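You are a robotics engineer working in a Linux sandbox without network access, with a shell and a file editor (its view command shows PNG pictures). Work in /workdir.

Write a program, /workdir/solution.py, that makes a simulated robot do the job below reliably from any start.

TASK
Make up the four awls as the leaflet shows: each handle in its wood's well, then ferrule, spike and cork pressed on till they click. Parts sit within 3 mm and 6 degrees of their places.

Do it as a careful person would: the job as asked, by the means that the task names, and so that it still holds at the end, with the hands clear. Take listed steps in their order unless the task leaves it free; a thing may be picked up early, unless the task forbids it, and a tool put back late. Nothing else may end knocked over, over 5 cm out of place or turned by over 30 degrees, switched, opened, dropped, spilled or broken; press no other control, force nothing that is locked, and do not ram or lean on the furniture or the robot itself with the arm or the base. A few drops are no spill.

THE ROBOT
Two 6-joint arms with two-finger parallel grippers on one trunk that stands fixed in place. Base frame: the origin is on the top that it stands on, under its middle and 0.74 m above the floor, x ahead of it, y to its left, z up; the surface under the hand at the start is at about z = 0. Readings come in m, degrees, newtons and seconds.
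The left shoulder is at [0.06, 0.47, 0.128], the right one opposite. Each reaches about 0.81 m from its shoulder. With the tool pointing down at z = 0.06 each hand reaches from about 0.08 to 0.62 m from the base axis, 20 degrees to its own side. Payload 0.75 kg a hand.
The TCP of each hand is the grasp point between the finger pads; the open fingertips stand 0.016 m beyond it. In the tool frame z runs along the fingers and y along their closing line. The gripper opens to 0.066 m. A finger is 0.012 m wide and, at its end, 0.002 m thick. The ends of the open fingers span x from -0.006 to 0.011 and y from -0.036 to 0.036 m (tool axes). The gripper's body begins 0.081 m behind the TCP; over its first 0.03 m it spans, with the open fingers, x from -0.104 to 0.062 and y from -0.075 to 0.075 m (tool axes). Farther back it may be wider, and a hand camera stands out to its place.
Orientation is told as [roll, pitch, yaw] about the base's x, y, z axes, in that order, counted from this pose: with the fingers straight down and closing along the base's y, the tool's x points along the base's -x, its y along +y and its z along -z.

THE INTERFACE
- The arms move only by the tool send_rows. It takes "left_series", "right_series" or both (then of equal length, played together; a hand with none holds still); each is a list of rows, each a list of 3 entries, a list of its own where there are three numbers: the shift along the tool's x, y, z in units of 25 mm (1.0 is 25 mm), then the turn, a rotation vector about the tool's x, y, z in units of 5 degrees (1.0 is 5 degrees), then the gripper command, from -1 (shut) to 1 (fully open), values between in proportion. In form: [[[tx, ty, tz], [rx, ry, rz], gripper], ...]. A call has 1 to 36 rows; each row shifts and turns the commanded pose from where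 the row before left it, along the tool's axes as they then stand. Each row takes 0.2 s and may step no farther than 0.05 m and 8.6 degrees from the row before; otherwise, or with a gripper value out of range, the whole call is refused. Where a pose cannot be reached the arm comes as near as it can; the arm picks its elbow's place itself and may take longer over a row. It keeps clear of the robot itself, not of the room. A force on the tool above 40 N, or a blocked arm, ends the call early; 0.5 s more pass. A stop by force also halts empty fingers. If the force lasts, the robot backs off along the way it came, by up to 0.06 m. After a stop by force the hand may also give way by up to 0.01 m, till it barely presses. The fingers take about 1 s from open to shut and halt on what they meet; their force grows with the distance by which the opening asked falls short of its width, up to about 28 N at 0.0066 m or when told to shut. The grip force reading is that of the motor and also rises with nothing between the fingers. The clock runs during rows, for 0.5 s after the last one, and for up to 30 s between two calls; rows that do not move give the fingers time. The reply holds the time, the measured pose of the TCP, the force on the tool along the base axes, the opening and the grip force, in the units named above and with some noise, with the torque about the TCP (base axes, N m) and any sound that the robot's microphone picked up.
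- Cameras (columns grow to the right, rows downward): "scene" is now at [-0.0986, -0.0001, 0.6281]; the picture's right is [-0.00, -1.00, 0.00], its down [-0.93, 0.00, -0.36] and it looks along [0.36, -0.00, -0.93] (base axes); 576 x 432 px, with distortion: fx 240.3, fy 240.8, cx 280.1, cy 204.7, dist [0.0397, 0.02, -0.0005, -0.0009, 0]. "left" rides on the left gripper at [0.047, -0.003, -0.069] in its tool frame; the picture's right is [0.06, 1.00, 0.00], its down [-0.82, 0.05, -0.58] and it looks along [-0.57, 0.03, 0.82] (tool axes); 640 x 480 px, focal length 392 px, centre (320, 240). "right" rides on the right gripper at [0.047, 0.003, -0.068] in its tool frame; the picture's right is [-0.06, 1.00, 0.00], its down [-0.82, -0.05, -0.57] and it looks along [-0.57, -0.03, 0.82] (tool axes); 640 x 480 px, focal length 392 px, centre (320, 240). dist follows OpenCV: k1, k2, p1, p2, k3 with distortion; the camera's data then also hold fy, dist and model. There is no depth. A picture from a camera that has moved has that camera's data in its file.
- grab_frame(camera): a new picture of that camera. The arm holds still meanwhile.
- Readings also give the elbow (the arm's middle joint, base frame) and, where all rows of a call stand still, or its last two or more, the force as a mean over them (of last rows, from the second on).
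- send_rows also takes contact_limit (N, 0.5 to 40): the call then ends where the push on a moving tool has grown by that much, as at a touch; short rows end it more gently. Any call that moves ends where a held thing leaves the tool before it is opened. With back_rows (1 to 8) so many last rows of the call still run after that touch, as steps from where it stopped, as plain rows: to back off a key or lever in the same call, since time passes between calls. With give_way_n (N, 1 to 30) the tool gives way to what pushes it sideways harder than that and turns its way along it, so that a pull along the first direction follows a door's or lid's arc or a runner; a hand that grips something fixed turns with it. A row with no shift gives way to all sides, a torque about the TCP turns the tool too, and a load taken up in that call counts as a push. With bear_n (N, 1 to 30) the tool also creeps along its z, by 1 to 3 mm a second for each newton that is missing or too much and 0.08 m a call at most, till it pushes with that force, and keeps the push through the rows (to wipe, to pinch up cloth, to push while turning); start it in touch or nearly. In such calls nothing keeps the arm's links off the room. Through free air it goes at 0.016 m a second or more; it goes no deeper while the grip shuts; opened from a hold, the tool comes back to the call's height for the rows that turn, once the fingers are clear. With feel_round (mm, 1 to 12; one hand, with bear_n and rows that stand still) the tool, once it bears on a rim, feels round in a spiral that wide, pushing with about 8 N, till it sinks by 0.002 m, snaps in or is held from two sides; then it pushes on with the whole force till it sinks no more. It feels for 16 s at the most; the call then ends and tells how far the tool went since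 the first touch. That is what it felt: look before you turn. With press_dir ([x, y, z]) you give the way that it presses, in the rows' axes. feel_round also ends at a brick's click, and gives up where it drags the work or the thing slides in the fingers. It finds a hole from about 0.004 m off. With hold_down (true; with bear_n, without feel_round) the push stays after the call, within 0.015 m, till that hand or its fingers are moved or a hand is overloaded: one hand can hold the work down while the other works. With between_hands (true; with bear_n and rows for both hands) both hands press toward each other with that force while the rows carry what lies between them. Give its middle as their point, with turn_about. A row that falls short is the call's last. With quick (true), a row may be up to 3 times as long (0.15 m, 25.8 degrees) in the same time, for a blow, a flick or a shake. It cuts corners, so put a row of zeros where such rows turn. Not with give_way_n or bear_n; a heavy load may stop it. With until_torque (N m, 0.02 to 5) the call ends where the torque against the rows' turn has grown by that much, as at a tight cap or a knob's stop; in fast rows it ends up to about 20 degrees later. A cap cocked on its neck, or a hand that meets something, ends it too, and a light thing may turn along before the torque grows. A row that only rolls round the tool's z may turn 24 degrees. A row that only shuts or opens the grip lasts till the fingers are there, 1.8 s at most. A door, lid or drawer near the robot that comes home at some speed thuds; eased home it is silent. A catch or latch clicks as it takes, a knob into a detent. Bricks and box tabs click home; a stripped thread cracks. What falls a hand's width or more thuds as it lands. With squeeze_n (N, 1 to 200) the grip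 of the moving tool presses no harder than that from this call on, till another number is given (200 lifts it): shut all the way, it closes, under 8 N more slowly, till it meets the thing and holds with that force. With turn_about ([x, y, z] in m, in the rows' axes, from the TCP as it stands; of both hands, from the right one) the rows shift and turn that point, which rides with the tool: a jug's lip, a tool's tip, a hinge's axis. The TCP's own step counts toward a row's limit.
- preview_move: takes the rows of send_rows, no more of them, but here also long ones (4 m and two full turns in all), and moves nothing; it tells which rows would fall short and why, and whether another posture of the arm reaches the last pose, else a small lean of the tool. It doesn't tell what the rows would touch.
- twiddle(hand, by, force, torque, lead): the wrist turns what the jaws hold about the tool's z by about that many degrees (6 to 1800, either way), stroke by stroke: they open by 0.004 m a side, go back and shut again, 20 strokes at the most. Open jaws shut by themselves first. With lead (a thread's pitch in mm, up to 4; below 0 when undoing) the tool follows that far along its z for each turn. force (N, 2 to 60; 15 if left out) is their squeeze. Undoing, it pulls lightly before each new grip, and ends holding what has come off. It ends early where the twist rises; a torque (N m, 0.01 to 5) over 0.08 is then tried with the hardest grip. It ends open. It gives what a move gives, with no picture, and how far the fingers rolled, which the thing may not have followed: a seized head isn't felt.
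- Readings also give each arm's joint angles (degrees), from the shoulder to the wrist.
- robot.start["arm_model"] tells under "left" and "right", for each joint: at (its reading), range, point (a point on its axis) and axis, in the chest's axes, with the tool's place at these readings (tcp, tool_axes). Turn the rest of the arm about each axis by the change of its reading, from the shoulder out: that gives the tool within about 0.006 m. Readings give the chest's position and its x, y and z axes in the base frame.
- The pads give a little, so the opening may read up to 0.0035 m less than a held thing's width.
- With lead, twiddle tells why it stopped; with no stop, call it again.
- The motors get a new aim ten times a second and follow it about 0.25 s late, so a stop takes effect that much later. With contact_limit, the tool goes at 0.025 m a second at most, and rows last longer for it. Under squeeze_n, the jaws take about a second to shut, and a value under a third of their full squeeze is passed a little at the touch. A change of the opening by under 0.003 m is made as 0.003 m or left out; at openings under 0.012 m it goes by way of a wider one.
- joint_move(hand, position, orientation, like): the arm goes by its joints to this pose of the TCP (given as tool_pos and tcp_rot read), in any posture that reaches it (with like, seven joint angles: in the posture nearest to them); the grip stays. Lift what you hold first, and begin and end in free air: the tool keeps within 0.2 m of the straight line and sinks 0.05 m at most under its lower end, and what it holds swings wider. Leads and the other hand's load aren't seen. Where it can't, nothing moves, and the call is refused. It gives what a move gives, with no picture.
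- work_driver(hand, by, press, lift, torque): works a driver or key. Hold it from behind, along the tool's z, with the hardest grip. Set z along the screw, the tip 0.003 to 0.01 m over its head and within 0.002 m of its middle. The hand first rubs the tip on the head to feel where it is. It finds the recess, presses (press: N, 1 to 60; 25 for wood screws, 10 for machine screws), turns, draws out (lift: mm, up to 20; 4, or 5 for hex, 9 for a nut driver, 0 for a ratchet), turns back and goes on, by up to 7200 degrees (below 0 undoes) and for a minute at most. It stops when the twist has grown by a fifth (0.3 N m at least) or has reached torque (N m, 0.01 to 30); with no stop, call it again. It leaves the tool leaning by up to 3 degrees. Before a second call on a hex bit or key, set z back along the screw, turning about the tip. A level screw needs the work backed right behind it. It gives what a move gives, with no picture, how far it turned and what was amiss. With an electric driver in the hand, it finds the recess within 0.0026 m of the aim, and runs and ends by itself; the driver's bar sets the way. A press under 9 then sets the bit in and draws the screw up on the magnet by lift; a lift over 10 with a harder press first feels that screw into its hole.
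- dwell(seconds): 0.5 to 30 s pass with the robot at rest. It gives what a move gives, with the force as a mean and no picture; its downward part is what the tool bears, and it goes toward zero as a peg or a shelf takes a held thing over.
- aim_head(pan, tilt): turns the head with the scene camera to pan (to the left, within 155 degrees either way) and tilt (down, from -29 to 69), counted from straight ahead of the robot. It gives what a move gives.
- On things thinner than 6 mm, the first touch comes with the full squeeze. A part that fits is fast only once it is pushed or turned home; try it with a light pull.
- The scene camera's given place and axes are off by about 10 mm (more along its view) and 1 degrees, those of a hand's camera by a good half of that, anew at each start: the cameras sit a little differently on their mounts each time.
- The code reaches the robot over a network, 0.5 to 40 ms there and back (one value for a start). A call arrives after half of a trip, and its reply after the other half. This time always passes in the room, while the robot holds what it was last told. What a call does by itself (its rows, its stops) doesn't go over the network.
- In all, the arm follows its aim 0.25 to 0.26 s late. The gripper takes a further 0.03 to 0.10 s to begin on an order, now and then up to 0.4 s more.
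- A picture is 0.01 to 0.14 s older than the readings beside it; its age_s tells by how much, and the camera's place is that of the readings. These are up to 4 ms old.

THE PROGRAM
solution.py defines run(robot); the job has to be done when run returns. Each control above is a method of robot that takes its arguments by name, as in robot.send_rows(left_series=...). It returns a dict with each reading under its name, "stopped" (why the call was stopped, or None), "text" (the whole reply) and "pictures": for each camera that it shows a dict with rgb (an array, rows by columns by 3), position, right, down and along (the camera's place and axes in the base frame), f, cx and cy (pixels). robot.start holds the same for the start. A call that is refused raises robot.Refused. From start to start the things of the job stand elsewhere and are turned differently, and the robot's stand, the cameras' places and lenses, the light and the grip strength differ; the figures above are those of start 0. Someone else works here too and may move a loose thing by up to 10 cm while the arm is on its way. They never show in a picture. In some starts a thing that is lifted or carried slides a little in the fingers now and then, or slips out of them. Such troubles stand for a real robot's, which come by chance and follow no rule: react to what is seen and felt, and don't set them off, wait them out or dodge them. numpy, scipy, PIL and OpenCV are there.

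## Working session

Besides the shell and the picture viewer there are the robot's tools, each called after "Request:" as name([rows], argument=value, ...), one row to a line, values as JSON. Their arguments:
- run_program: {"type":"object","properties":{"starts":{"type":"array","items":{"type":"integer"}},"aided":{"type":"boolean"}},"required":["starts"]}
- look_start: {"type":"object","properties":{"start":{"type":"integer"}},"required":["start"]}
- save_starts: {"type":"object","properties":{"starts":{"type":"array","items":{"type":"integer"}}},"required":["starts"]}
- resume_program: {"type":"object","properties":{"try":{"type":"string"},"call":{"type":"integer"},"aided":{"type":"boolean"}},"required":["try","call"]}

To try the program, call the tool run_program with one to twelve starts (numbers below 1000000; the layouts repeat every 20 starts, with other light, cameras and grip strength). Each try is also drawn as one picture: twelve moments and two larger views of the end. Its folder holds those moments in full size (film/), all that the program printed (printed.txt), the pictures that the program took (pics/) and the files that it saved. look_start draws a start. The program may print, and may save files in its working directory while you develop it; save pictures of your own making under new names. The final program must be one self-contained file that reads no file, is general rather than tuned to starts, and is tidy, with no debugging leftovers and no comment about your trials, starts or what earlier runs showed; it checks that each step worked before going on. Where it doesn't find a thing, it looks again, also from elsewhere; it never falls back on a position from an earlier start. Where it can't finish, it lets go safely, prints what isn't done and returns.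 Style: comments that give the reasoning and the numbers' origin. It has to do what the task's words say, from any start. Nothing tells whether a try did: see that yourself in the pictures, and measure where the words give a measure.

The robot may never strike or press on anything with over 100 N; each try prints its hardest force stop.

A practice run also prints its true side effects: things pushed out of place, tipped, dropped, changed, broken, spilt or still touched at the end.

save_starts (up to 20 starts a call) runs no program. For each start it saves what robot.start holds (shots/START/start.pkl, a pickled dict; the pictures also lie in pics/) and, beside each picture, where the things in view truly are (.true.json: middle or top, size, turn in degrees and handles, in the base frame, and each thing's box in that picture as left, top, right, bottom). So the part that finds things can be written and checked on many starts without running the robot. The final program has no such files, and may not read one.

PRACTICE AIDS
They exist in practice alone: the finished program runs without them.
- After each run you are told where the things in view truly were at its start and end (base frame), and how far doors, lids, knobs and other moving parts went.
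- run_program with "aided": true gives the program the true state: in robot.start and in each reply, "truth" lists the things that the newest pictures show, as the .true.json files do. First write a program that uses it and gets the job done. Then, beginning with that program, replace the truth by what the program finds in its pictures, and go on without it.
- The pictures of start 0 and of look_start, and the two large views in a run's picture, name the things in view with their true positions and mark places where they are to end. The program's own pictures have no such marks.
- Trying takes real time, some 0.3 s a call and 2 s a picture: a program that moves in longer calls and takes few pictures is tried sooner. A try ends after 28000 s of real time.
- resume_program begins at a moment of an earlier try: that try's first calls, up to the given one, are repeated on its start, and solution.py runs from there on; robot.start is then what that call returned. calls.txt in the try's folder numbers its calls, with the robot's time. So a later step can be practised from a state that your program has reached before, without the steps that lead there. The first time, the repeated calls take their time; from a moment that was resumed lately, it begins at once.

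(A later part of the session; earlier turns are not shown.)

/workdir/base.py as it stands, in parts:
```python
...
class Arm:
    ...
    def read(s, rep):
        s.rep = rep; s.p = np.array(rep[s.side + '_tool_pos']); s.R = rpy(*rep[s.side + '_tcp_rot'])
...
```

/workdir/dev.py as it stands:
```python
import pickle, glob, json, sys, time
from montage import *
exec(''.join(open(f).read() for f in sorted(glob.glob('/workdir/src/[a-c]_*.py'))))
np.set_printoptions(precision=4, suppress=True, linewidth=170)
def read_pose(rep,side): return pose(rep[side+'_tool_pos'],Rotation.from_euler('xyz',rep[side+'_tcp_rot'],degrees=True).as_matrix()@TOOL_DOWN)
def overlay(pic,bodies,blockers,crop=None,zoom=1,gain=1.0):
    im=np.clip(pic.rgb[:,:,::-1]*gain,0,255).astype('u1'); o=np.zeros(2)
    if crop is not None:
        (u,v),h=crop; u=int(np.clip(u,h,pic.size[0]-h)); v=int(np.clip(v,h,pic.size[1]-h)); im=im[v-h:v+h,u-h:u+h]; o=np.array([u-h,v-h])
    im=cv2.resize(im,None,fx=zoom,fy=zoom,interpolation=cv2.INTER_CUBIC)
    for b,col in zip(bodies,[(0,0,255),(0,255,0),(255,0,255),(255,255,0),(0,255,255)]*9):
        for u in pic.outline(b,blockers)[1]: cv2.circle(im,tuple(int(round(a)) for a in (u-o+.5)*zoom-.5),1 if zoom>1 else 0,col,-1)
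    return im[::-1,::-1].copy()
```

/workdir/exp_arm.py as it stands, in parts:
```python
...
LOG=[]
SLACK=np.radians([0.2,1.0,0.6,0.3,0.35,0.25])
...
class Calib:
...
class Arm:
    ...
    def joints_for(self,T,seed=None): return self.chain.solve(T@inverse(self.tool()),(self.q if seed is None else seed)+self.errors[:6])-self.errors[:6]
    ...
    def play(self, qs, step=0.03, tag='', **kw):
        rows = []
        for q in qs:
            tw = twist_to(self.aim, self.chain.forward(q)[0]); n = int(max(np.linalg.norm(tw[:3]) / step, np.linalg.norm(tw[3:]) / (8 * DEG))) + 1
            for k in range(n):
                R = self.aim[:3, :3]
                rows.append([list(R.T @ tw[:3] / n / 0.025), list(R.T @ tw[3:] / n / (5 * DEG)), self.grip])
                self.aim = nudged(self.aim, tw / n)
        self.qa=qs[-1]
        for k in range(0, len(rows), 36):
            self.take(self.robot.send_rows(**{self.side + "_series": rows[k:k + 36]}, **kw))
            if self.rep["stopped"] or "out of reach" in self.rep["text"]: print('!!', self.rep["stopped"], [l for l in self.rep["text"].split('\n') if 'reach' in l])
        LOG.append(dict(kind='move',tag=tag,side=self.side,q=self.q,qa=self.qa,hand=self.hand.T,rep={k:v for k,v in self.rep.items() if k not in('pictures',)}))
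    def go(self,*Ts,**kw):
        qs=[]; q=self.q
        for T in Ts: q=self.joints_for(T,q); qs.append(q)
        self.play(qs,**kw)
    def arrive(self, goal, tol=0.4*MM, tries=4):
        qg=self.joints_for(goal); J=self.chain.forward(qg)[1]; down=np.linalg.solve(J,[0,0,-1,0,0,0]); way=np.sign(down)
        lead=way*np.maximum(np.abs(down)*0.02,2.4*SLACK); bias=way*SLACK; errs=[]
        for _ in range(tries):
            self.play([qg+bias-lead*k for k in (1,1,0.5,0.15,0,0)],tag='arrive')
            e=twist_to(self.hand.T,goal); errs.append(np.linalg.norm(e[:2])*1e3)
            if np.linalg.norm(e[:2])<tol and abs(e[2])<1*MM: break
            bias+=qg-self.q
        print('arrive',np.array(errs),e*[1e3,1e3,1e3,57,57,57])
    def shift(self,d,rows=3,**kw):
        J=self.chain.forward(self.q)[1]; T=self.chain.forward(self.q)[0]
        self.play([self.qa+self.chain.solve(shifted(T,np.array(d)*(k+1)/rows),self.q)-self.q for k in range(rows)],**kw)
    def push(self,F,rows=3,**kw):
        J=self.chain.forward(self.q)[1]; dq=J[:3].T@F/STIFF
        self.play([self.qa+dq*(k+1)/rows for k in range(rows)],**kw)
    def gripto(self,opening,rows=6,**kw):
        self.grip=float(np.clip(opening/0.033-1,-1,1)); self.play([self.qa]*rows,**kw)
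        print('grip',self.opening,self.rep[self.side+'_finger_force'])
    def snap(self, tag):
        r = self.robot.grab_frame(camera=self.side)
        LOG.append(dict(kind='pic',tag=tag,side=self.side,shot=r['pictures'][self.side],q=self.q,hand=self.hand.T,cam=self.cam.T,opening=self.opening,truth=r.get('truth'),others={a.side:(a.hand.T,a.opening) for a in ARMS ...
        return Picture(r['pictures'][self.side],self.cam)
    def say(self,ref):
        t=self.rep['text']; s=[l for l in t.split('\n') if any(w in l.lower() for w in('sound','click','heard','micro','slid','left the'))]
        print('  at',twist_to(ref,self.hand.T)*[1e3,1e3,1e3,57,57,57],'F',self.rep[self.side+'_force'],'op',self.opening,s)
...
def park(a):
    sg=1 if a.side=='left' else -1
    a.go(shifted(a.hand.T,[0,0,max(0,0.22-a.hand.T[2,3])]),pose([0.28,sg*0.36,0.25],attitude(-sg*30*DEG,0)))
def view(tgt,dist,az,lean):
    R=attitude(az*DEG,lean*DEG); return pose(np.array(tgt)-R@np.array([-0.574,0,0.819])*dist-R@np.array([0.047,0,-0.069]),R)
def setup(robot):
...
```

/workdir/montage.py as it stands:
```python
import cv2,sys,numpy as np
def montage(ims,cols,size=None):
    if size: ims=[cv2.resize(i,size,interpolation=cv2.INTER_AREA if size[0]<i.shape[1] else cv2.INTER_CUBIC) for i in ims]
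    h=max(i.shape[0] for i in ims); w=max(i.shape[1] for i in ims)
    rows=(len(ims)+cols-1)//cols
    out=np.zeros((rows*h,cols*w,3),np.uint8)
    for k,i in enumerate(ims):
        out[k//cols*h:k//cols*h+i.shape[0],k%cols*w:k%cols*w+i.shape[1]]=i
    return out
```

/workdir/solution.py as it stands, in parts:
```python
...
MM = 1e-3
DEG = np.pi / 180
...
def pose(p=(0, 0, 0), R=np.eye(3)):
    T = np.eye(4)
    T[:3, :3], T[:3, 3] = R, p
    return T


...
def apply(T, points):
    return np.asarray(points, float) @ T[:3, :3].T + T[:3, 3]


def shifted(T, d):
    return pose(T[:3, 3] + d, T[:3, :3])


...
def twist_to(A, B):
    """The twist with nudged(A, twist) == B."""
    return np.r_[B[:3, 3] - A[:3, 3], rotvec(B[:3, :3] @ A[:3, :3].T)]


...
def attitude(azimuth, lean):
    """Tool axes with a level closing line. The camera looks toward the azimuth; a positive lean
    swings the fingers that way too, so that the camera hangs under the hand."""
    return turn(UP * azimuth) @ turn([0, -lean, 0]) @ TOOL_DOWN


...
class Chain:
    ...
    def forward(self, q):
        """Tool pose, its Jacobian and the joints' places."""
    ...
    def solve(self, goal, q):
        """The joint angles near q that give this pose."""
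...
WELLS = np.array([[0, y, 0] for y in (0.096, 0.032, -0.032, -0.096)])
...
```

View /workdir/runs/009_start0/film.png

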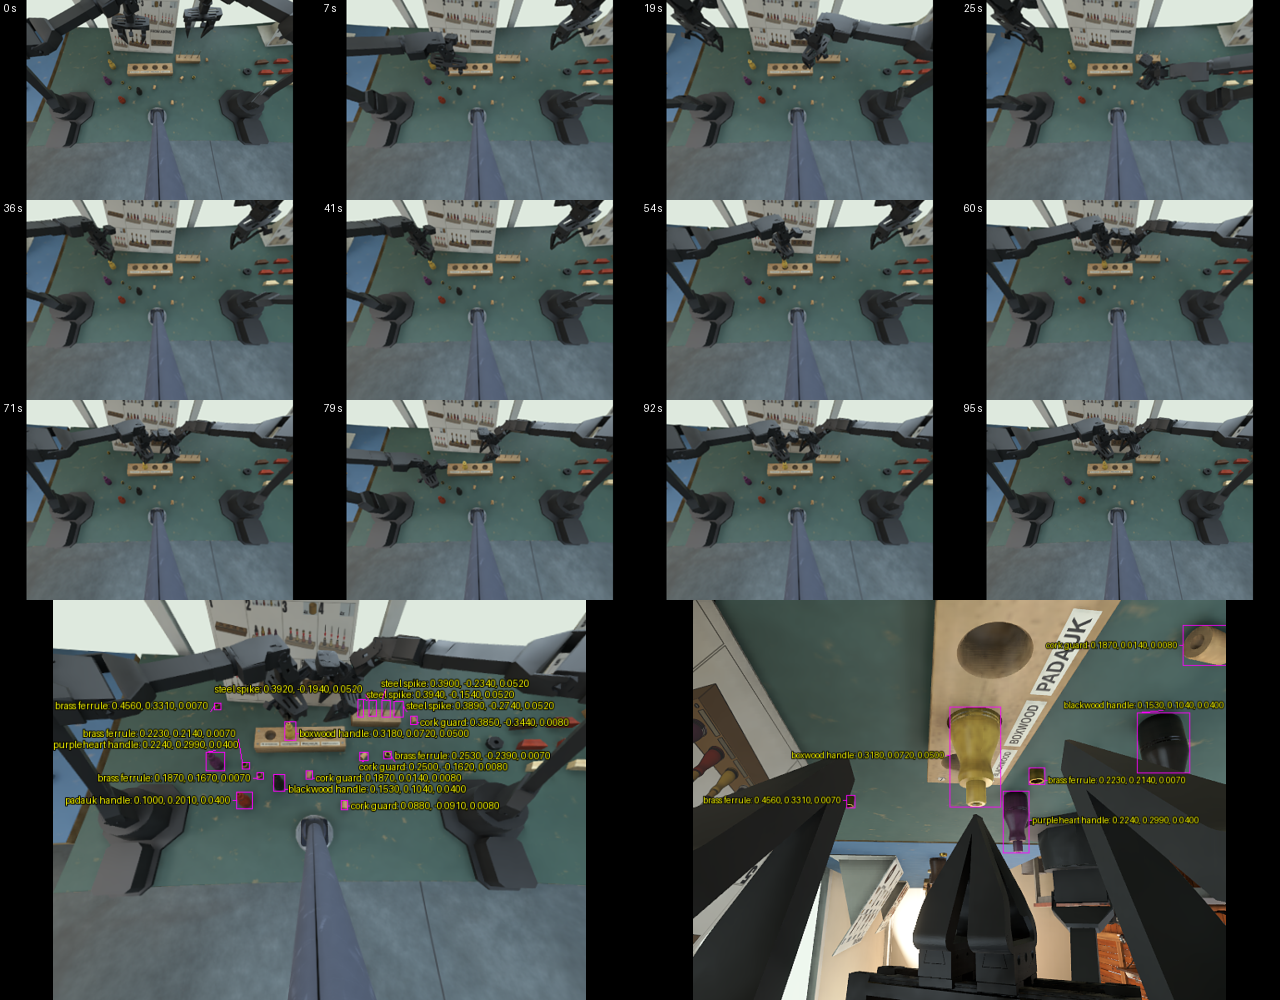

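```bash
cd /workdir; cat > an6.py <<'EOF'
from dev import *
L=pickle.load(open(sys.argv[1]+'/log.pkl','rb')); st=L[0]['start']
f=lambda a:np.array2string(np.asarray(a),precision=2,floatmode='fixed',sign=' ')
for e in L:
    if e['kind']=='move' and (e['tag']=='arrive' or e['rep']['stopped']):
        s=e['side']; print('%.1f'%e['rep']['t'],e['tag'],f(np.degrees(e['qa'])),f(np.degrees(e['qa']-e['q'])),e['rep']['stopped'] and e['rep']['text'][:700])
EOF
python an6.py runs/009_start0
```

```text
35.9 arrive [  32.76    2.05  114.08    1.65   65.61    1.05] [-0.25  1.25  0.16 -0.12 -0.08 -0.09] None
37.6 arrive [  32.71    2.30  113.65    1.23   65.88    1.20] [-0.14  0.96  0.36 -0.21 -0.11 -0.02] None
39.4 arrive [  32.82    2.01  113.84    1.14   65.85    1.28] [ 0.03  0.97  0.51 -0.41 -0.28  0.26] None
41.1 arrive [  32.99    2.02  113.99    0.94   65.68    1.56] [-0.12  1.20  0.07 -0.06  0.10 -0.09] None
50.0 arrive [ 56.28  26.23  74.96   1.67  80.55   0.95] [-0.26  0.54  0.43  0.33  0.06 -0.43] None
52.0 arrive [ 56.22  25.77  74.78   1.70  80.96   0.77] [-0.23  0.22  1.11  0.27 -0.42 -0.32] None
53.9 arrive [ 56.25  25.45  75.46   1.63  80.48   0.88] [-0.04  0.17  0.95  0.20 -0.44 -0.05] None
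55.9 arrive [ 56.44  25.40  75.31   1.57  80.46   1.15] [-0.17  0.77  0.41  0.25 -0.22 -0.19] None
74.0  [ 57.09  -1.31 123.30   1.34  58.50   1.34] [  0.53 -27.27  45.12   0.20 -29.97  -0.10] t: 74.0
left_tool_pos: [0.2948, 0.107, 0.1035]
left_tcp_rot: [-0.8, 12.6, -55.0]
left_force: [-2.7, 3.9, -1.1]
left_wrist_torque: [-0.12, 0.0, -0.01]
left_opening: 0.0403
left_finger_force: 0.1
left_joint angles: [56.6, 26.0, 0.0, 78.1, 1.2, 88.5, 1.4]
left_elbow: [0.1622, 0.315, 0.371]
right_tool_pos: [0.3396, -0.0336, 0.113]
right_tcp_rot: [-2.7, -34.6, 101.8]
right_force: [0.8, -0.4, -0.3]
right_wrist_torque: [0.01, 0.02, 0.01]
right_opening: 0.066
right_finger_force: 0.0
right_joint angles: [47.8, 20.0, 0.0, 92.0, 34.6, 49.3, -71.8]
right_elbow: [0.1661, -0.353, 0.3901]
left joints allow a turn about the tool's z of: [170.0, -170.0]
chest position: [-0.0001, -0.0002, 0.1281]
chest axes: 
75.8 arrive [  56.89    3.85  126.89    1.61   51.00    1.13] [  0.30 -22.52  42.65   0.53 -31.40  -0.33] None
78.5 arrive [ 57.39 -19.68 168.93   1.84  19.95   1.05] [  1.00 -13.99  34.49   0.90 -32.82  -0.12] None
80.5 arrive [ 58.09 -11.15 160.78   2.22  18.54   1.26] [  1.18 -12.44  34.67   0.98 -33.17   0.16] None
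82.2 arrive [ 58.27  -9.59 160.95   2.30  18.18   1.54] [  1.35 -11.58  34.58   0.88 -34.07   0.24] None
89.5 arrive [ 56.28  26.45  75.77   1.67  79.52   0.95] [ -0.04 -10.56  24.73   0.05 -19.74  -0.77] None
91.5 arrive [ 56.44  14.89  99.90   1.42  60.13   0.43] [ -0.15  -6.43  17.01   0.15 -17.08  -0.63] None
93.5 arrive [ 56.34  19.02  92.18   1.52  62.79   0.57] [ -0.04  -6.34  18.88   0.22 -17.96  -0.76] None
95.2 arrive [ 56.44  19.11  94.05   1.59  61.91   0.45] [ -0.13  -6.26  17.94   0.35 -17.32  -0.54] None
```

```bash
cd /workdir; cat > exp4.py <<'EOF'

def run(robot):
    cal=Calib([0.3,0]); a=Arm(robot,'left',cal); LOG.append(dict(kind='start',start=robot.start))
    rng=np.random.default_rng(0)
    G=pose([0.318,0.072,0.135],attitude(-57*DEG,0)); a.go(shifted(G,[0,0,0.05]))
    for name in('same','A','B','C','slow'):
        E=[]
        for k in range(7):
            goal=shifted(G,rng.normal(size=3)*1.5*MM*(name!='same'))
            qg=a.joints_for(goal); J=a.chain.forward(qg)[1]; down=np.linalg.solve(J,[0,0,-1,0,0,0]); way=np.sign(down+1e-3)
            lead=way*np.maximum(np.abs(down)*0.02,2.4*SLACK); r=np.array([0,0,0,0,0,7*DEG])
            if name in('same','A'): path=[qg-lead*k for k in (1,1,0.5,0.15,0,0)]
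            if name=='B': path=[qg-lead*k for k in (1,1,0.5,0.15,0)]+[qg+r,qg,qg+r,qg,qg]
            if name=='C': path=[qg-lead*k for k in (1,1,0,0,0)]
            if name=='slow': path=[qg-lead*k for k in [1,1]+list(np.linspace(1,0,15))+[0,0]]
            a.play(path,tag=name); E.append(np.r_[np.degrees(qg-a.q),twist_to(goal,a.hand.T)*[1e3,1e3,1e3,57,57,57]])
        E=np.array(E); print(name,'mean',E.mean(0),'\n   sd',E.std(0))
    pickle.dump(LOG,open('log.pkl','wb'))
EOF
cat src/[a-c]_*.py exp_arm.py exp4.py > solution.py
```

```text
(no output)
```

Request:
run_program(starts=[0], aided=true)

```text
start 0: the program ran to its end; ended at 95 s after 36 calls; force stops 0; side effects: none; picture: runs/010_start0/film.png
truly, at the start (base frame, m): blackwood handle middle [0.153, 0.104, 0.04], turned 146.0 degrees; boxwood handle middle [0.339, 0.286, 0.04], turned 69.0 degrees; padauk handle middle [0.1, 0.201, 0.04], turned -155.0 degrees; purpleheart handle middle [0.224, 0.299, 0.04], turned 80.0 degrees; brass ferrule middle [0.456, 0.331, 0.007], turned -29.0 degrees; steel spike middle [0.394, -0.154, 0.052], turned 87.0 degrees; cork guard middle [0.25, -0.162, 0.008], turned -45.0 degrees; brass ferrule middle [0.187, 0.167, 0.007], turned -120.0 degrees; steel spike middle [0.392, -0.194, 0.052], turned 87.0 degrees; cork guard middle [0.385, -0.344, 0.008], turned 2.0 degrees; brass ferrule middle [0.223, 0.214, 0.007], turned -41.0 degrees; steel spike middle [0.39, -0.234, 0.052], turned 87.0 degrees; cork guard middle [0.088, -0.091, 0.008], turned -7.0 degrees; brass ferrule middle [0.253, -0.239, 0.007], turned 32.0 degrees; steel spike middle [0.389, -0.274, 0.052], turned 87.0 degrees; cork guard middle [0.187, 0.014, 0.008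], turned 167.0 degrees
truly, at the end (base frame, m): blackwood handle middle [0.153, 0.104, 0.04], turned 146.0 degrees; boxwood handle middle [0.339, 0.286, 0.04], turned 69.0 degrees; padauk handle middle [0.1, 0.201, 0.04], turned -155.0 degrees; purpleheart handle middle [0.224, 0.299, 0.04], turned 80.0 degrees; brass ferrule middle [0.456, 0.331, 0.007], turned -29.0 degrees; steel spike middle [0.394, -0.154, 0.052], turned 87.0 degrees; cork guard middle [0.25, -0.162, 0.008], turned -45.0 degrees; brass ferrule middle [0.187, 0.167, 0.007], turned -120.0 degrees; steel spike middle [0.392, -0.194, 0.052], turned 87.0 degrees; cork guard middle [0.385, -0.344, 0.008], turned 2.0 degrees; brass ferrule middle [0.223, 0.214, 0.007], turned -41.0 degrees; steel spike middle [0.39, -0.234, 0.052], turned 87.0 degrees; cork guard middle [0.088, -0.091, 0.008], turned -7.0 degrees; brass ferrule middle [0.253, -0.239, 0.007], turned 32.0 degrees; steel spike middle [0.389, -0.274, 0.052], turned 87.0 degrees; cork guard middle [0.187, 0.014, 0.008], turned 167.0 degrees
same mean [ 0.03  0.81  0.48  0.42 -0.30 -0.07  1.81  0.27  9.21 -0.60 -0.88  0.05] 
   sd [0.14 0.13 0.27 0.06 0.22 0.11 0.62 0.93 0.89 0.13 0.10 0.12]
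A mean [ 0.03  0.60  0.65  0.30 -0.33 -0.03  1.83 -0.48  8.35 -0.60 -0.75  0.02] 
   sd [0.11 0.15 0.32 0.13 0.23 0.12 1.20 0.83 1.01 0.12 0.18 0.03]
B mean [-0.03  0.74  0.12  0.18 -0.06 -0.39  0.36  0.06  6.73 -0.57 -0.58  0.33] 
   sd [0.05 0.10 0.13 0.04 0.12 0.10 0.42 0.49 0.54 0.10 0.06 0.09]
C mean [ 0.08  0.73  0.45  0.30 -0.24 -0.07  1.95  0.22  8.40 -0.62 -0.76  0.12] 
   sd [0.10 0.26 0.45 0.11 0.32 0.13 0.70 0.78 0.36 0.14 0.12 0.06]
slow mean [-0.25  0.92 -0.04  0.42 -0.03 -0.31 -0.73  0.06  7.40 -0.49 -0.81  0.00] 
   sd [0.12 0.20 0.20 0.09 0.18 0.21 0.84 0.52 1.46 0.17 0.15 0.14]
```

```bash
cd /workdir; cat > exp4.py <<'EOF'

def run(robot):
    cal=Calib([0.3,0]); a=Arm(robot,'left',cal); LOG.append(dict(kind='start',start=robot.start))
    rng=np.random.default_rng(0)
    G=pose([0.318,0.072,0.135],attitude(-57*DEG,0)); a.go(shifted(G,[0,0,0.05]))
    for name in('hold','roll7','roll2','spin','spinall'):
        E=[]
        for k in range(8):
            goal=shifted(G,rng.normal(size=3)*1.5*MM*(name!='same'))
            qg=a.joints_for(goal); J=a.chain.forward(qg)[1]; down=np.linalg.solve(J,[0,0,-1,0,0,0]); way=np.array([1,1,1,1,-1,1])
            lead=way*np.maximum(np.abs(down)*0.02,2.4*SLACK); r=np.array([0,0,0,0,0,7*DEG])
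            path=[qg-lead*k for k in (1,1,0.5,0.15,0)]
            if name=='hold': path+=[qg]*11
            if name=='roll7': path+=[qg+r,qg]*5+[qg]
            if name=='roll2': path+=[qg+r*2/7,qg]*5+[qg]
            if name=='spin': path=[p-r*3 for p in path]+[qg-r*0.3*k for k in range(9,-1,-1)]+[qg]
            if name=='spinall': path=[p+r*0.5*(k%2) for k,p in enumerate([qg-lead*k for k in (1,1,0.7,0.5,0.3,0.2,0.1,0.05,0,0,0)])]+[qg]
            a.play(path,tag=name); E.append(np.r_[np.degrees(qg-a.q),twist_to(goal,a.hand.T)*[1e3,1e3,1e3,57,57,57]])
        E=np.array(E); print(name,'mean',E.mean(0),'\n   sd',E.std(0))
    pickle.dump(LOG,open('log.pkl','wb'))
EOF
cat src/[a-c]_*.py exp_arm.py exp4.py > solution.py
```

```text
(no output)
```

Request:
run_program(starts=[0], aided=true)

```text
start 0: the program ran to its end; ended at 156 s after 41 calls; force stops 0; side effects: none; picture: runs/011_start0/film.png
truly, at the start (base frame, m): blackwood handle middle [0.153, 0.104, 0.04], turned 146.0 degrees; boxwood handle middle [0.339, 0.286, 0.04], turned 69.0 degrees; padauk handle middle [0.1, 0.201, 0.04], turned -155.0 degrees; purpleheart handle middle [0.224, 0.299, 0.04], turned 80.0 degrees; brass ferrule middle [0.456, 0.331, 0.007], turned -29.0 degrees; steel spike middle [0.394, -0.154, 0.052], turned 87.0 degrees; cork guard middle [0.25, -0.162, 0.008], turned -45.0 degrees; brass ferrule middle [0.187, 0.167, 0.007], turned -120.0 degrees; steel spike middle [0.392, -0.194, 0.052], turned 87.0 degrees; cork guard middle [0.385, -0.344, 0.008], turned 2.0 degrees; brass ferrule middle [0.223, 0.214, 0.007], turned -41.0 degrees; steel spike middle [0.39, -0.234, 0.052], turned 87.0 degrees; cork guard middle [0.088, -0.091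, 0.008], turned -7.0 degrees; brass ferrule middle [0.253, -0.239, 0.007], turned 32.0 degrees; steel spike middle [0.389, -0.274, 0.052], turned 87.0 degrees; cork guard middle [0.187, 0.014, 0.008], turned 167.0 degrees
truly, at the end (base frame, m): blackwood handle middle [0.153, 0.104, 0.04], turned 146.0 degrees; boxwood handle middle [0.339, 0.286, 0.04], turned 69.0 degrees; padauk handle middle [0.1, 0.201, 0.04], turned -155.0 degrees; purpleheart handle middle [0.224, 0.299, 0.04], turned 80.0 degrees; brass ferrule middle [0.456, 0.331, 0.007], turned -29.0 degrees; steel spike middle [0.394, -0.154, 0.052], turned 87.0 degrees; cork guard middle [0.25, -0.162, 0.008], turned -45.0 degrees; brass ferrule middle [0.187, 0.167, 0.007], turned -120.0 degrees; steel spike middle [0.392, -0.194, 0.052], turned 87.0 degrees; cork guard middle [0.385, -0.344, 0.008], turned 2.0 degrees; brass ferrule middle [0.223, 0.214, 0.007], turned -41.0 degrees; steel spike middle [0.39, -0.234, 0.052], turned 87.0 degrees; cork guard middle [0.088, -0.091, 0.008], turned -7.0 degrees; brass ferrule middle [0.253, -0.239, 0.007], turned 32.0 degrees; steel spike middle [0.389, -0.274, 0.052], turned 87.0 degrees; cork guard middle [0.187, 0.014, 0.008], turned 167.0 degrees
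hold mean [ 0.12  0.70  0.33  0.29 -0.21  0.22  1.94  0.64  7.54 -0.53 -0.69 -0.13] 
   sd [0.11 0.14 0.24 0.08 0.17 0.10 0.74 0.82 0.63 0.09 0.09 0.05]
roll7 mean [ 0.05  0.53  0.14  0.17 -0.05 -0.42  1.02  0.32  5.09 -0.42 -0.47  0.45] 
   sd [0.05 0.14 0.13 0.09 0.10 0.10 0.44 0.41 0.85 0.11 0.06 0.10]
roll2 mean [ 0.09  0.68 -0.10  0.09 -0.00 -0.32  0.58  1.04  5.09 -0.43 -0.39  0.40] 
   sd [0.08 0.10 0.12 0.08 0.19 0.14 0.50 0.32 0.36 0.16 0.14 0.12]
spin mean [ 0.11  0.58  0.05  0.04 -0.09  0.04  0.74  0.74  5.03 -0.43 -0.32  0.06] 
   sd [0.04 0.13 0.20 0.10 0.15 0.16 0.25 0.51 0.78 0.12 0.07 0.14]
spinall mean [ 0.20  0.66  0.20 -0.12 -0.11 -0.21  1.21  0.40  6.52 -0.69 -0.30  0.42] 
   sd [0.04 0.17 0.23 0.04 0.17 0.11 0.47 0.54 0.72 0.10 0.03 0.08]
```

```bash
cd /workdir; python - <<'EOF'
s=open('exp_arm.py').read()
s=s.replace("""            self.play([qg+bias-lead*k for k in (1,1,0.5,0.15,0,0)],tag='arrive')""","""            r=np.array([0,0,0,0,0,2*DEG])*way
            self.play([qg+bias-lead*k for k in (1,1,0.5,0.15)]+[qg+bias-r,qg+bias]*4,tag='arrive')""")
s=s.replace("bias=way*SLACK;","bias=way*SLACK*0.5;").replace("bias+=qg-self.q","bias+=(qg-self.q)*(1 if _==0 else 0.6)").replace("tol=0.4*MM, tries=4","tol=0.6*MM, tries=6")
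s=s.replace("""print('!!', self.rep["stopped"], [l for l in self.rep["text"].split('\\n') if 'reach' in l])""","""
                print('!!', self.rep["stopped"], [l for l in self.rep["text"].split('\\n') if 'reach' in l]); self.aim=self.read.copy(); self.qa=self.q; break""")
s=s.replace("def gripto(self,opening,rows=6,**kw):","def gripto(self,opening,rows=10,**kw):")
s=s.replace("any(w in l.lower() for w in('sound','click','heard','micro','slid','left the'))","not l.startswith(('t:','left_','right_','chest','head','left joints','right joints'))")
open('exp_arm.py','w').write(s)
EOF
cat > exp3.py <<'EOF'

def bearing(a,p): s=a.chain.points[0]; return np.arctan2(p[1]-s[1],p[0]-s[0])
def tip_pose(p,az,lean,depth=0.011):
    R=attitude(az,lean*DEG); return pose(np.array(p)-R@[0.003,0,depth],R)
def truth(name,near):
    T=[t for t in [e for e in LOG if e['kind']=='pic'][-1]['truth'] if name in t['name']]
    t=min(T,key=lambda t:np.linalg.norm(np.array(t['centre'][:2])-near[:2])); print('   truth',t['name'],t['centre'],t['tilt'],t['foot_top_z'])
def pick(a,G,tag,up=0.02,opening=0.035):
    a.go(shifted(G,[0,0,0.22-G[2,3]]),shifted(G,[0,0,0.05])); a.gripto(opening,3); a.snap(tag+'0')
    a.arrive(shifted(G,[0,0,up]),1*MM); a.snap(tag+'1'); a.shift([0,0,-up]); a.gripto(0); a.say(G); a.snap(tag+'2')
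    a.shift([0,0,0.21-G[2,3]],7); a.snap(tag+'3')
def run(robot):
  try:
    cal,L,R=setup(robot)
    well=apply(cal.rack.T,WELLS[1]); az=bearing(L,well)
    p=[0.339,0.286,0.072]; pick(L,tip_pose(p,bearing(L,p),0),'h')
    W=tip_pose([*well[:2],0.072+0.034],az,0)
    L.go(shifted(W,[0,0,0.06])); L.arrive(shifted(W,[0,0,0.005])); L.snap('h4')
    L.shift([0,0,-0.031],6); L.say(W); L.gripto(0.04); L.shift([0,0,0.03],4); L.snap('h5'); truth('boxw',well)
    L.shift([0,0,0.08],4)
    p=[0.223,0.214,0.010]; pick(L,tip_pose(p,bearing(L,p),0),'f',0.015)
    W=tip_pose([*well[:2],0.09+0.010],az,0)
    L.go(shifted(W,[0,0,0.06])); L.arrive(shifted(W,[0,0,0.004])); L.snap('f4'); truth('ferr',well)
    R.go(view([*well[:2],0.09],0.24,110,50)); R.snap('obs f')
    for k in range(6): L.shift([0,0,-0.003],2); L.say(W)
    R.snap('obs f2'); truth('ferr',well)
    for k in range(7): L.push([0,0,-4]); L.say(W)
    R.snap('obs f3'); truth('ferr',well)
    L.push([0,0,28]); L.gripto(0.035); L.shift([0,0,0.04],4); L.snap('f5'); R.snap('obs f4'); truth('ferr',well); truth('boxw',well)
    park(L)
    az=bearing(R,well)
    p=[0.394,-0.154,0.062]; R.go(shifted(R.hand.T,[0,0,0.1])); pick(R,tip_pose(p,bearing(R,p),15),'s',0.04,0.025)
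    W=tip_pose([*well[:2],0.09+0.056],az,15)
    R.go(shifted(W,[0,0,0.06])); R.arrive(shifted(W,[0,0,0.004])); R.snap('s4'); truth('spike',well)
    L.go(view([*well[:2],0.11],0.25,-80,50)); L.snap('obs s')
    for k in range(9): R.shift([0,0,-0.003],2); R.say(W)
    L.snap('obs s2'); truth('spike',well)
    for k in range(7): R.push([0,0,-4]); R.say(W)
    L.snap('obs s3'); truth('spike',well)
    R.push([0,0,28]); R.gripto(0.035); R.shift([0,0,0.07],4); R.snap('s5'); L.snap('obs s4'); truth('spike',well); truth('boxw',well)
  finally:
    pickle.dump(LOG,open('log.pkl','wb'))
EOF
cat src/[a-c]_*.py exp_arm.py exp3.py > solution.py
```

```text
(no output)
```

Request:
run_program(starts=[0], aided=true)

```text
start 0: the program ran to its end; ended at 204 s after 135 calls; force stops 0; side effects: none; picture: runs/012_start0/film.png
truly, at the start (base frame, m): blackwood handle middle [0.153, 0.104, 0.04], turned 146.0 degrees; boxwood handle middle [0.339, 0.286, 0.04], turned 69.0 degrees; padauk handle middle [0.1, 0.201, 0.04], turned -155.0 degrees; purpleheart handle middle [0.224, 0.299, 0.04], turned 80.0 degrees; brass ferrule middle [0.456, 0.331, 0.007], turned -29.0 degrees; steel spike middle [0.394, -0.154, 0.052], turned 87.0 degrees; cork guard middle [0.25, -0.162, 0.008], turned -45.0 degrees; brass ferrule middle [0.187, 0.167, 0.007], turned -120.0 degrees; steel spike middle [0.392, -0.194, 0.052], turned 87.0 degrees; cork guard middle [0.385, -0.344, 0.008], turned 2.0 degrees; brass ferrule middle [0.223, 0.214, 0.007], turned -41.0 degrees; steel spike middle [0.39, -0.234, 0.052], turned 87.0 degrees; cork guard middle [0.088, -0.091, 0.008], turned -7.0 degrees; brass ferrule middle [0.253, -0.239, 0.007], turned 32.0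 degrees; steel spike middle [0.389, -0.274, 0.052], turned 87.0 degrees; cork guard middle [0.187, 0.014, 0.008], turned 167.0 degrees
truly, at the end (base frame, m): blackwood handle middle [0.153, 0.104, 0.04], turned 146.0 degrees; boxwood handle middle [0.318, 0.072, 0.05], turned 43.0 degrees; padauk handle middle [0.1, 0.201, 0.04], turned -155.0 degrees; purpleheart handle middle [0.224, 0.299, 0.04], turned 80.0 degrees; brass ferrule middle [0.456, 0.331, 0.007], turned -29.0 degrees; steel spike middle [0.318, 0.072, 0.112], turned 107.0 degrees; cork guard middle [0.25, -0.162, 0.008], turned -45.0 degrees; brass ferrule middle [0.187, 0.167, 0.007], turned -120.0 degrees; steel spike middle [0.389, -0.198, 0.052], turned 89.0 degrees; brass ferrule middle [0.318, 0.072, 0.084], turned -45.0 degrees; steel spike middle [0.389, -0.238, 0.052], turned 89.0 degrees; cork guard middle [0.088, -0.091, 0.008], turned -7.0 degrees; brass ferrule middle [0.253, -0.239, 0.007], turned 32.0 degrees; steel spike middle [0.388, -0.278, 0.052], turned 89.0 degrees; cork guard middle [0.187, 0.014, 0.008], turned 167.0 degrees; leaflet middle [0.561, 0.083, 0.133], turned -94.0 degrees
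  -0.32  -0.18  -0.09] F [0.9, -1.3, 10.8] op 0.0158 []
  at [ -0.36   0.91 -11.81  -0.01  -0.09  -0.48] F [0.6, 1.0, 13.2] op 0.0158 []
  at [ -0.57   0.50 -12.61  -0.10  -0.15  -0.49] F [2.1, -0.5, 18.5] op 0.0158 []
  at [ -0.36   1.39 -14.70   0.04  -0.17  -0.50] F [3.9, -4.3, 20.0] op 0.0158 []
  at [ -0.75   2.39 -17.00   0.34  -0.09  -0.50] F [2.4, -2.3, 19.1] op 0.0161 []
  at [ -0.65   2.60 -17.32   0.24   0.08  -0.50] F [4.3, -4.4, 27.4] op 0.0158 []
   truth brass ferrule [0.318, 0.075, 0.084] 1 [0.077, 0.091]
grip 0.035 0.0
   truth brass ferrule [0.318, 0.071, 0.084] 0 [0.077, 0.091]
   truth boxwood handle [0.318, 0.072, 0.05] 0 [0.01, 0.09]
grip 0.0251 0.0
arrive [1.06 0.73] [ 0.25  0.69  0.55  0.14 -0.07  0.03]
grip 0.0037 27.5
  at [ 0.42  0.57  0.50  0.10 -0.11 -0.32] F [1.1, -0.3, 6.1] op 0.0037 []
arrive [1.62 1.14 0.91 0.85 0.81 1.08] [ 0.24 -1.05  6.39  0.59 -0.27 -0.04]
   truth steel spike [0.318, 0.072, 0.133] 1 [0.087, 0.18]
  at [-0.23  1.26 -5.69 -0.68  0.32  0.03] F [5.3, 9.2, 2.3] op 0.0037 []
  at [ 0.08  1.38 -8.98 -0.68  0.32  0.02] F [4.6, 10.0, 1.2] op 0.0037 []
  at [ -0.31   0.60 -10.39  -0.58   0.28   0.10] F [5.3, 10.6, 3.7] op 0.0037 []
  at [ -0.19   0.81 -12.40  -0.44   0.11   0.06] F [5.9, 11.0, 4.4] op 0.0037 []
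  at [ -0.29   0.52 -12.60  -0.35   0.07   0.05] F [2.2, 8.1, 1.6] op 0.0037 []
  at [ -0.26   0.64 -17.60  -0.35   0.07  -0.06] F [5.6, 10.4, 3.8] op 0.0037 []
  at [ -0.15   0.16 -21.29  -0.53   0.15  -0.07] F [4.2, 9.3, 2.0] op 0.0037 []
  at [ -0.24   0.17 -22.30  -0.26   0.03   0.01] F [5.9, 10.8, 3.4] op 0.0037 []
  at [ -0.24   0.17 -22.20  -0.26   0.03   0.01] F [2.4, 3.0, 0.2] op 0.0037 []
   truth steel spike [0.318, 0.071, 0.113] 0 [0.067, 0.159]
  at [ -0.13   0.18 -22.52   0.01  -0.10  -0.00] F [3.1, 6.1, 6.1] op 0.0037 []
  at [ -0.53  -0.72 -22.61  -0.17  -0.01  -0.00] F [4.1, 9.7, 10.1] op 0.0037 []
  at [ -1.58  -3.91 -22.58  -0.81   0.50  -0.03] F [1.0, 1.1, 8.0] op 0.0037 []
  at [ -1.47  -4.00 -22.88  -0.59   0.50  -0.02] F [1.7, 2.6, 14.3] op 0.0037 []
  at [ -1.78  -4.80 -23.07  -0.77   0.59  -0.11] F [2.7, 9.1, 20.5] op 0.0037 []
  at [ -2.70  -6.99 -23.76  -1.31   0.85  -0.51] F [-0.1, 0.6, 17.5] op 0.0037 []
  at [ -3.61  -8.47 -27.74  -2.03   1.19  -0.50] F [-0.2, -1.0, 18.0] op 0.004 []
   truth steel spike [0.315, 0.064, 0.113] 7 [0.067, 0.16]
grip 0.0347 0.1
   truth steel spike [0.318, 0.072, 0.112] 0 [0.066, 0.158]
   truth boxwood handle [0.318, 0.072, 0.05] 0 [0.01, 0.09]
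```

```bash
cd /workdir; sed -n 13,42p runs/012_start0/printed.txt; cat > sheet.py <<'EOF'
from dev import *
L=pickle.load(open(sys.argv[1]+'/log.pkl','rb'))
ims=[]
for t in sys.argv[2].split(','):
    e=[e for e in L if e['kind']=='pic' and e['tag']==t][-1]
    im=e['shot']['rgb'][::-1,::-1,::-1].copy(); cv2.putText(im,t,(5,25),0,0.8,(0,255,255),2); ims.append(im)
cv2.imwrite('v/sheet.png',montage(ims,3,(640,480)))
EOF
python sheet.py runs/012_start0 "h4,f4,obs f,obs f3,s4,obs s,obs s3,obs s4,s1"; python - <<'EOF'
import pickle
L=pickle.load(open('/workdir/runs/012_start0/log.pkl','rb'))
ks=set()
for e in L:
    if e['kind']=='move':
        ks|=set(e['rep'])
        for w in('sound','click'):
            if w in e['rep']['text'].lower(): print(e['rep']['t'],[l for l in e['rep']['text'].split('\n') if w in l.lower()])
print(ks)
EOF
```

```text
grip 0.035 0.0
arrive [0.57 1.02 0.61] [-0.11 -0.60 -0.03 -0.02  0.10  0.13]
grip 0.0115 28.1
  at [-0.34  0.26  0.33  0.09  0.09 -0.22] F [1.2, -0.6, 7.7] op 0.0115 []
arrive [1.04 0.74 0.93 1.07 0.41] [ 0.13 -0.39 -0.89 -0.07  0.06 -0.23]
  at [ -0.28   0.51 -20.42  -0.20   0.02  -0.50] F [-0.2, -1.7, 3.4] op 0.0115 []
grip 0.0406 0.0
   truth boxwood handle [0.318, 0.072, 0.05] 0 [0.01, 0.09]
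grip 0.0344 0.0
arrive [1.89 1.99 1.16 1.29 1.58 0.86] [-0.02 -0.86  1.03 -0.24 -0.22 -0.43]
grip 0.0158 27.8
  at [ 0.47 -0.28  0.39  0.03  0.01 -0.03] F [2.0, -0.4, 10.2] op 0.0158 []
arrive [2.30 0.76 0.38] [ 0.13 -0.36 -0.10 -0.20  0.09 -0.39]
   truth brass ferrule [0.318, 0.073, 0.1] 0 [0.093, 0.107]
  at [-0.34  0.24  0.80  0.04 -0.19 -0.03] F [1.7, -3.1, 1.9] op 0.0158 []
  at [ 0.05 -0.17 -0.49 -0.13 -0.30 -0.04] F [1.1, -2.0, 2.0] op 0.0158 []
  at [-0.55  0.63 -4.10 -0.04 -0.24 -0.15] F [2.4, -2.1, 1.6] op 0.0158 []
  at [-0.26  0.12 -5.39 -0.21 -0.35 -0.17] F [1.0, -1.4, 2.8] op 0.0158 []
  at [-0.07 -0.09 -7.19 -0.29 -0.40 -0.18] F [0.9, -1.4, 2.4] op 0.0158 []
  at [  0.02  -0.11 -10.59  -0.38  -0.46  -0.19] F [0.6, -1.0, 1.5] op 0.0158 []
   truth brass ferrule [0.318, 0.073, 0.085] 1 [0.078, 0.092]
  at [ -0.87   0.81 -11.42  -0.24  -0.12  -0.19] F [-2.4, 4.3, 6.7] op 0.0158 []
  at [ -0.38   0.41 -11.71  -0.32  -0.18  -0.09] F [0.9, -1.3, 10.8] op 0.0158 []
  at [ -0.36   0.91 -11.81  -0.01  -0.09  -0.48] F [0.6, 1.0, 13.2] op 0.0158 []
  at [ -0.57   0.50 -12.61  -0.10  -0.15  -0.49] F [2.1, -0.5, 18.5] op 0.0158 []
  at [ -0.36   1.39 -14.70   0.04  -0.17  -0.50] F [3.9, -4.3, 20.0] op 0.0158 []
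  at [ -0.75   2.39 -17.00   0.34  -0.09  -0.50] F [2.4, -2.3, 19.1] op 0.0161 []
  at [ -0.65   2.60 -17.32   0.24   0.08  -0.50] F [4.3, -4.4, 27.4] op 0.0158 []
   truth brass ferrule [0.318, 0.075, 0.084] 1 [0.077, 0.091]
grip 0.035 0.0
{'head pan, tilt', 'right_joint angles', 'heard', 'left_elbow', 'left_finger_force', 'right_wrist_torque', 'chest axes', 'right_finger_force', 'right_mean force', 'truth', 'stopped', 'text', 'left_opening', 'right_tcp_rot', 'right_opening', "right joints allow a turn about the tool's z of", 'left_force', 'left_tool_pos', 'chest position', 'left_tcp_rot', 'right_tool_pos', 'left_wrist_torque', 'left_mean force', 'right_force', 'left_joint angles', "left joints allow a turn about the tool's z of", 't', 'right_elbow'}
```

View /workdir/v/sheet.png

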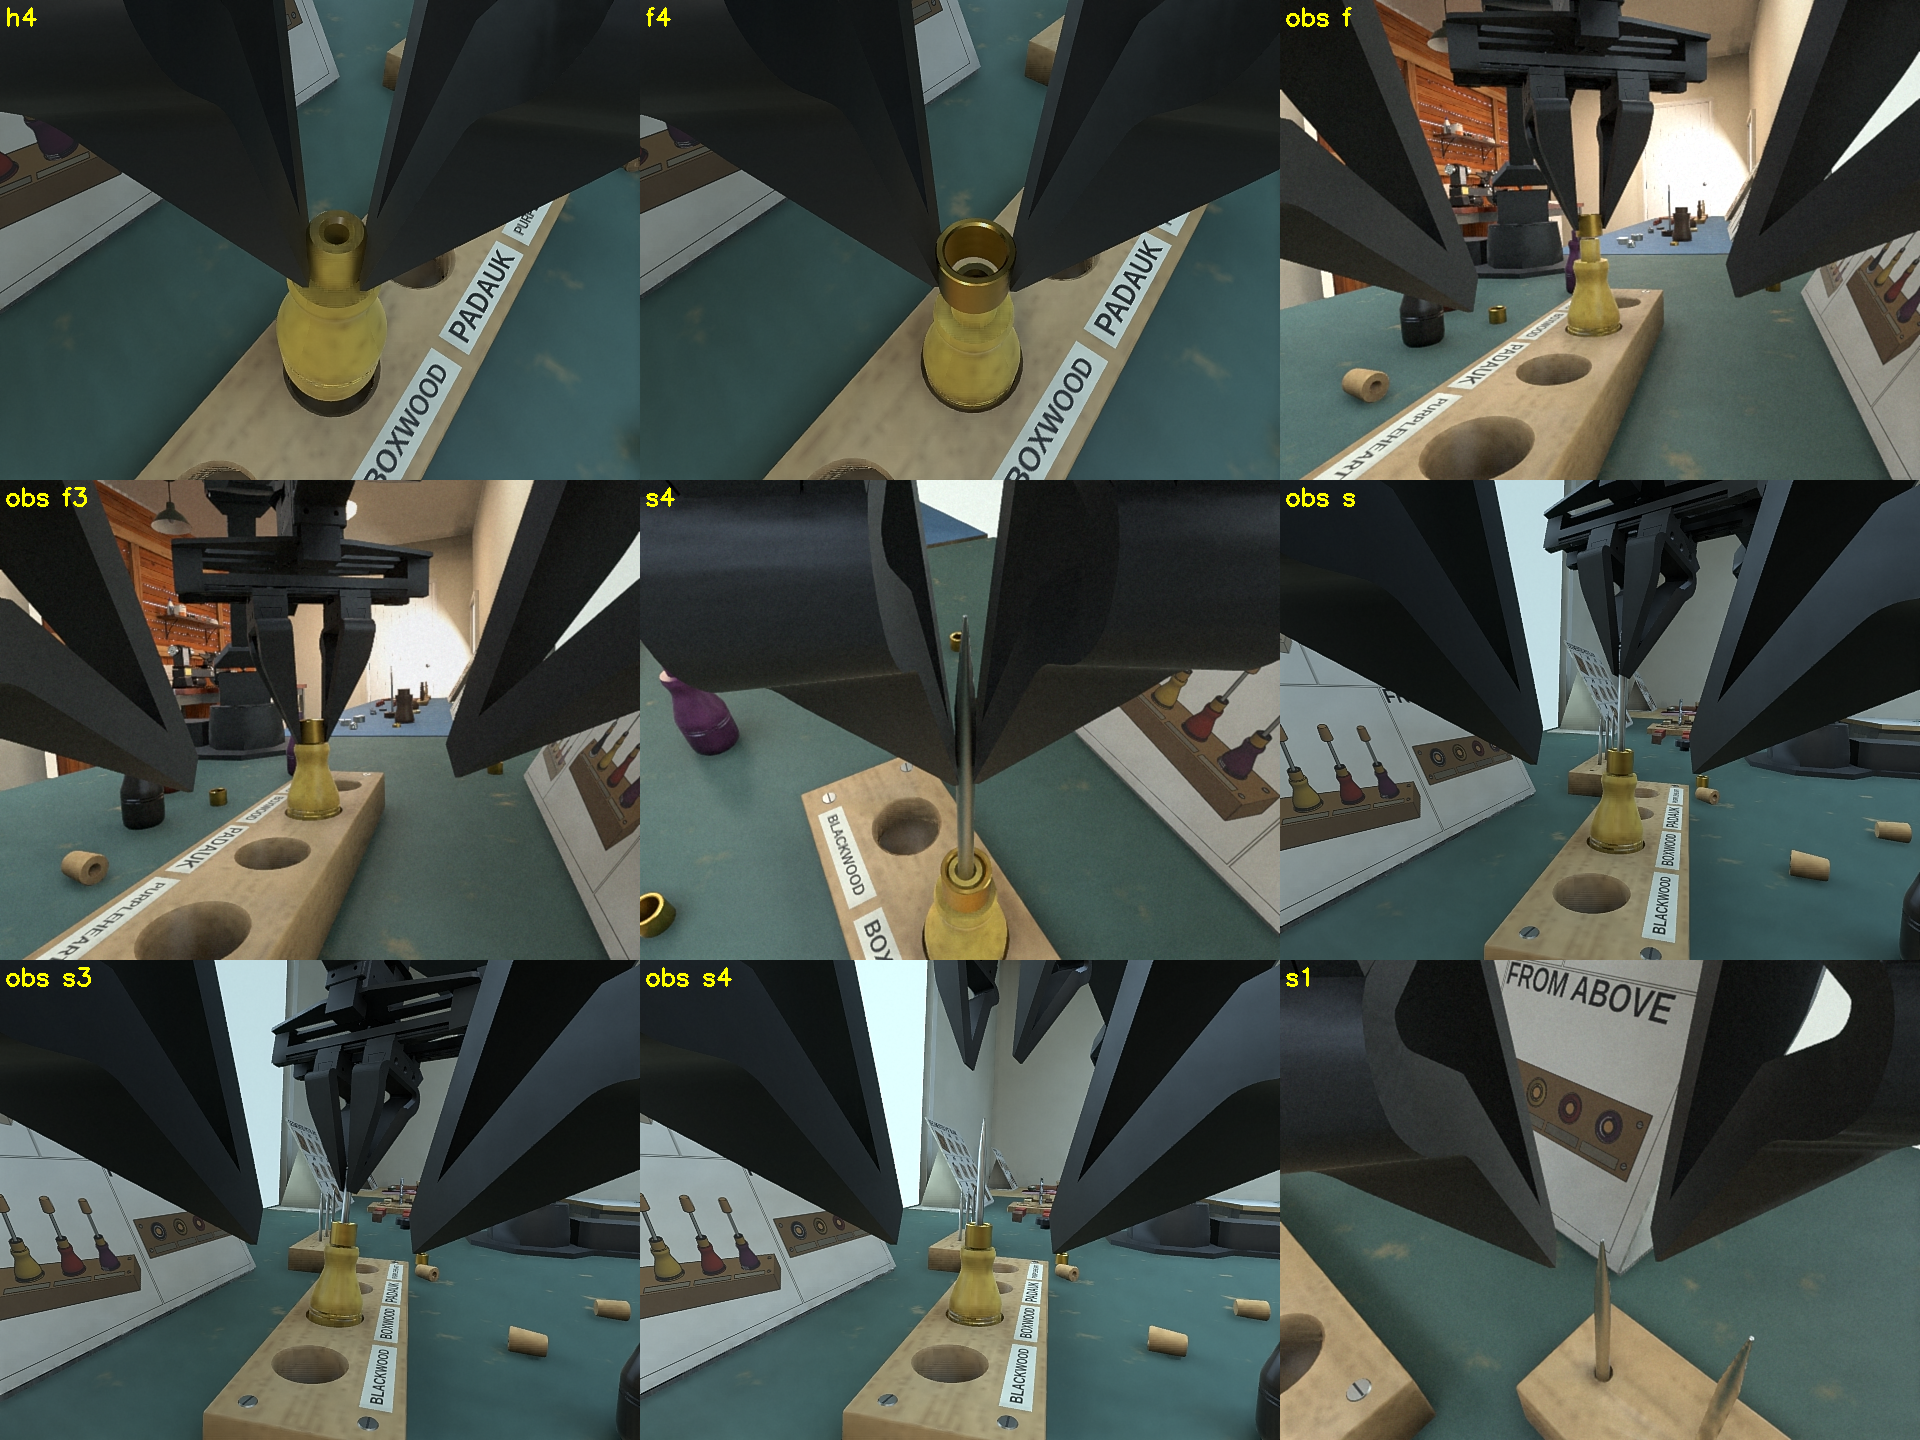

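```bash
cd /workdir; cat > heard.py <<'EOF'
import pickle,sys
L=pickle.load(open(sys.argv[1]+'/log.pkl','rb'))
for e in L:
    if e['kind']=='move' and 'heard' in e['rep']:
        s=e['side']; print(e['rep']['t'],e['rep']['heard'],[l for l in e['rep']['text'].split('\n') if 'heard' in l.lower()],e['rep'][s+'_force'],e['hand'][:3,3].round(4))
EOF
python heard.py runs/012_start0; grep -n "heard" runs/012_start0/printed.txt | head; python - <<'EOF'
import pickle
L=pickle.load(open('/workdir/runs/012_start0/log.pkl','rb'))
print([e for e in L if e['kind']=='move' and 'heard' in e['rep']][0]['rep']['text'][-700:])
EOF
```

```text
199.7 snap ['heard: snap'] [-3.8, -6.4, -4.0] [0.3163 0.0686 0.1348]
9, -0.1, 1.3]
left_wrist_torque: [0.02, -0.02, 0.04]
left_opening: 0.035
left_finger_force: 0.1
left_joint angles: [21.3, -15.2, 0.0, 142.2, 70.1, 44.9, -105.5]
left_elbow: [0.04, 0.4783, 0.433]
right_tool_pos: [0.316, 0.0715, 0.1324]
right_tcp_rot: [-1.3, -14.3, 64.8]
right_force: [-3.8, -6.4, -4.0]
right_wrist_torque: [-0.24, 0.2, 0.02]
right_opening: 0.0037
right_finger_force: 28.5
right_joint angles: [65.1, 43.7, 0.0, 42.0, -1.4, 80.0, 0.5]
right_elbow: [0.1653, -0.2432, 0.3042]
right joints allow a turn about the tool's z of: [170.0, -170.0]
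chest position: [-0.0001, -0.0002, 0.1281]
chest axes: [[1.0, 0.0, 0.0], [0.0, 1.0, 0.0], [0.0, 0.0, 1.0]]
head pan, tilt: [-0.1, 68.8]
heard: snap
```

```bash
cd /workdir; head -5 runs/012_start0/calls.txt | cut -c1-200; sed -n 66,100p runs/012_start0/calls.txt | cut -c1-100; python - <<'EOF'
import pickle
L=pickle.load(open('/workdir/runs/012_start0/log.pkl','rb'))
for i,e in enumerate(L):
    if e['kind']=='pic': print(i,e['tag'],end='; ')
EOF
```

```text
1 2.9 s send_rows
2 4.8 s send_rows
3 4.9 s grab_frame
4 6.7 s send_rows
5 6.8 s grab_frame
66 113.5 s send_rows
67 113.5 s grab_frame
68 116.7 s send_rows
69 116.7 s grab_frame
70 117.7 s send_rows
71 118.7 s send_rows
72 119.6 s send_rows
73 120.6 s send_rows
74 121.5 s send_rows
75 122.5 s send_rows
76 122.5 s grab_frame
77 123.7 s send_rows
78 124.8 s send_rows
79 126.0 s send_rows
80 127.1 s send_rows
81 128.3 s send_rows
82 129.4 s send_rows
83 130.6 s send_rows
84 130.7 s grab_frame
85 131.8 s send_rows
86 135.4 s send_rows
87 136.8 s send_rows
88 136.8 s grab_frame
89 136.9 s grab_frame
90 140.0 s send_rows
91 141.4 s send_rows
92 144.7 s send_rows
93 146.5 s send_rows
94 146.5 s grab_frame
95 149.5 s send_rows
96 152.4 s send_rows
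97 152.5 s grab_frame
98 153.6 s send_rows
99 156.6 s send_rows
100 156.7 s grab_frame
3 cal; 5 cal; 7 cal; 9 cal; 11 cal; 14 cal; 16 cal; 18 cal; 20 cal; 22 cal; 26 h0; 30 h1; 33 h2; 35 h3; 42 h4; 46 h5; 50 f0; 57 f1; 60 f2; 62 f3; 67 f4; 69 obs f; 76 obs f2; 84 obs f3; 88 f5; 89 obs f4; 94 s0; 97 s1; 100 s2; 102 s3; 110 s4; 112 obs s; 122 obs s2; 130 obs s3; 134 s5; 135 obs s4; 
```

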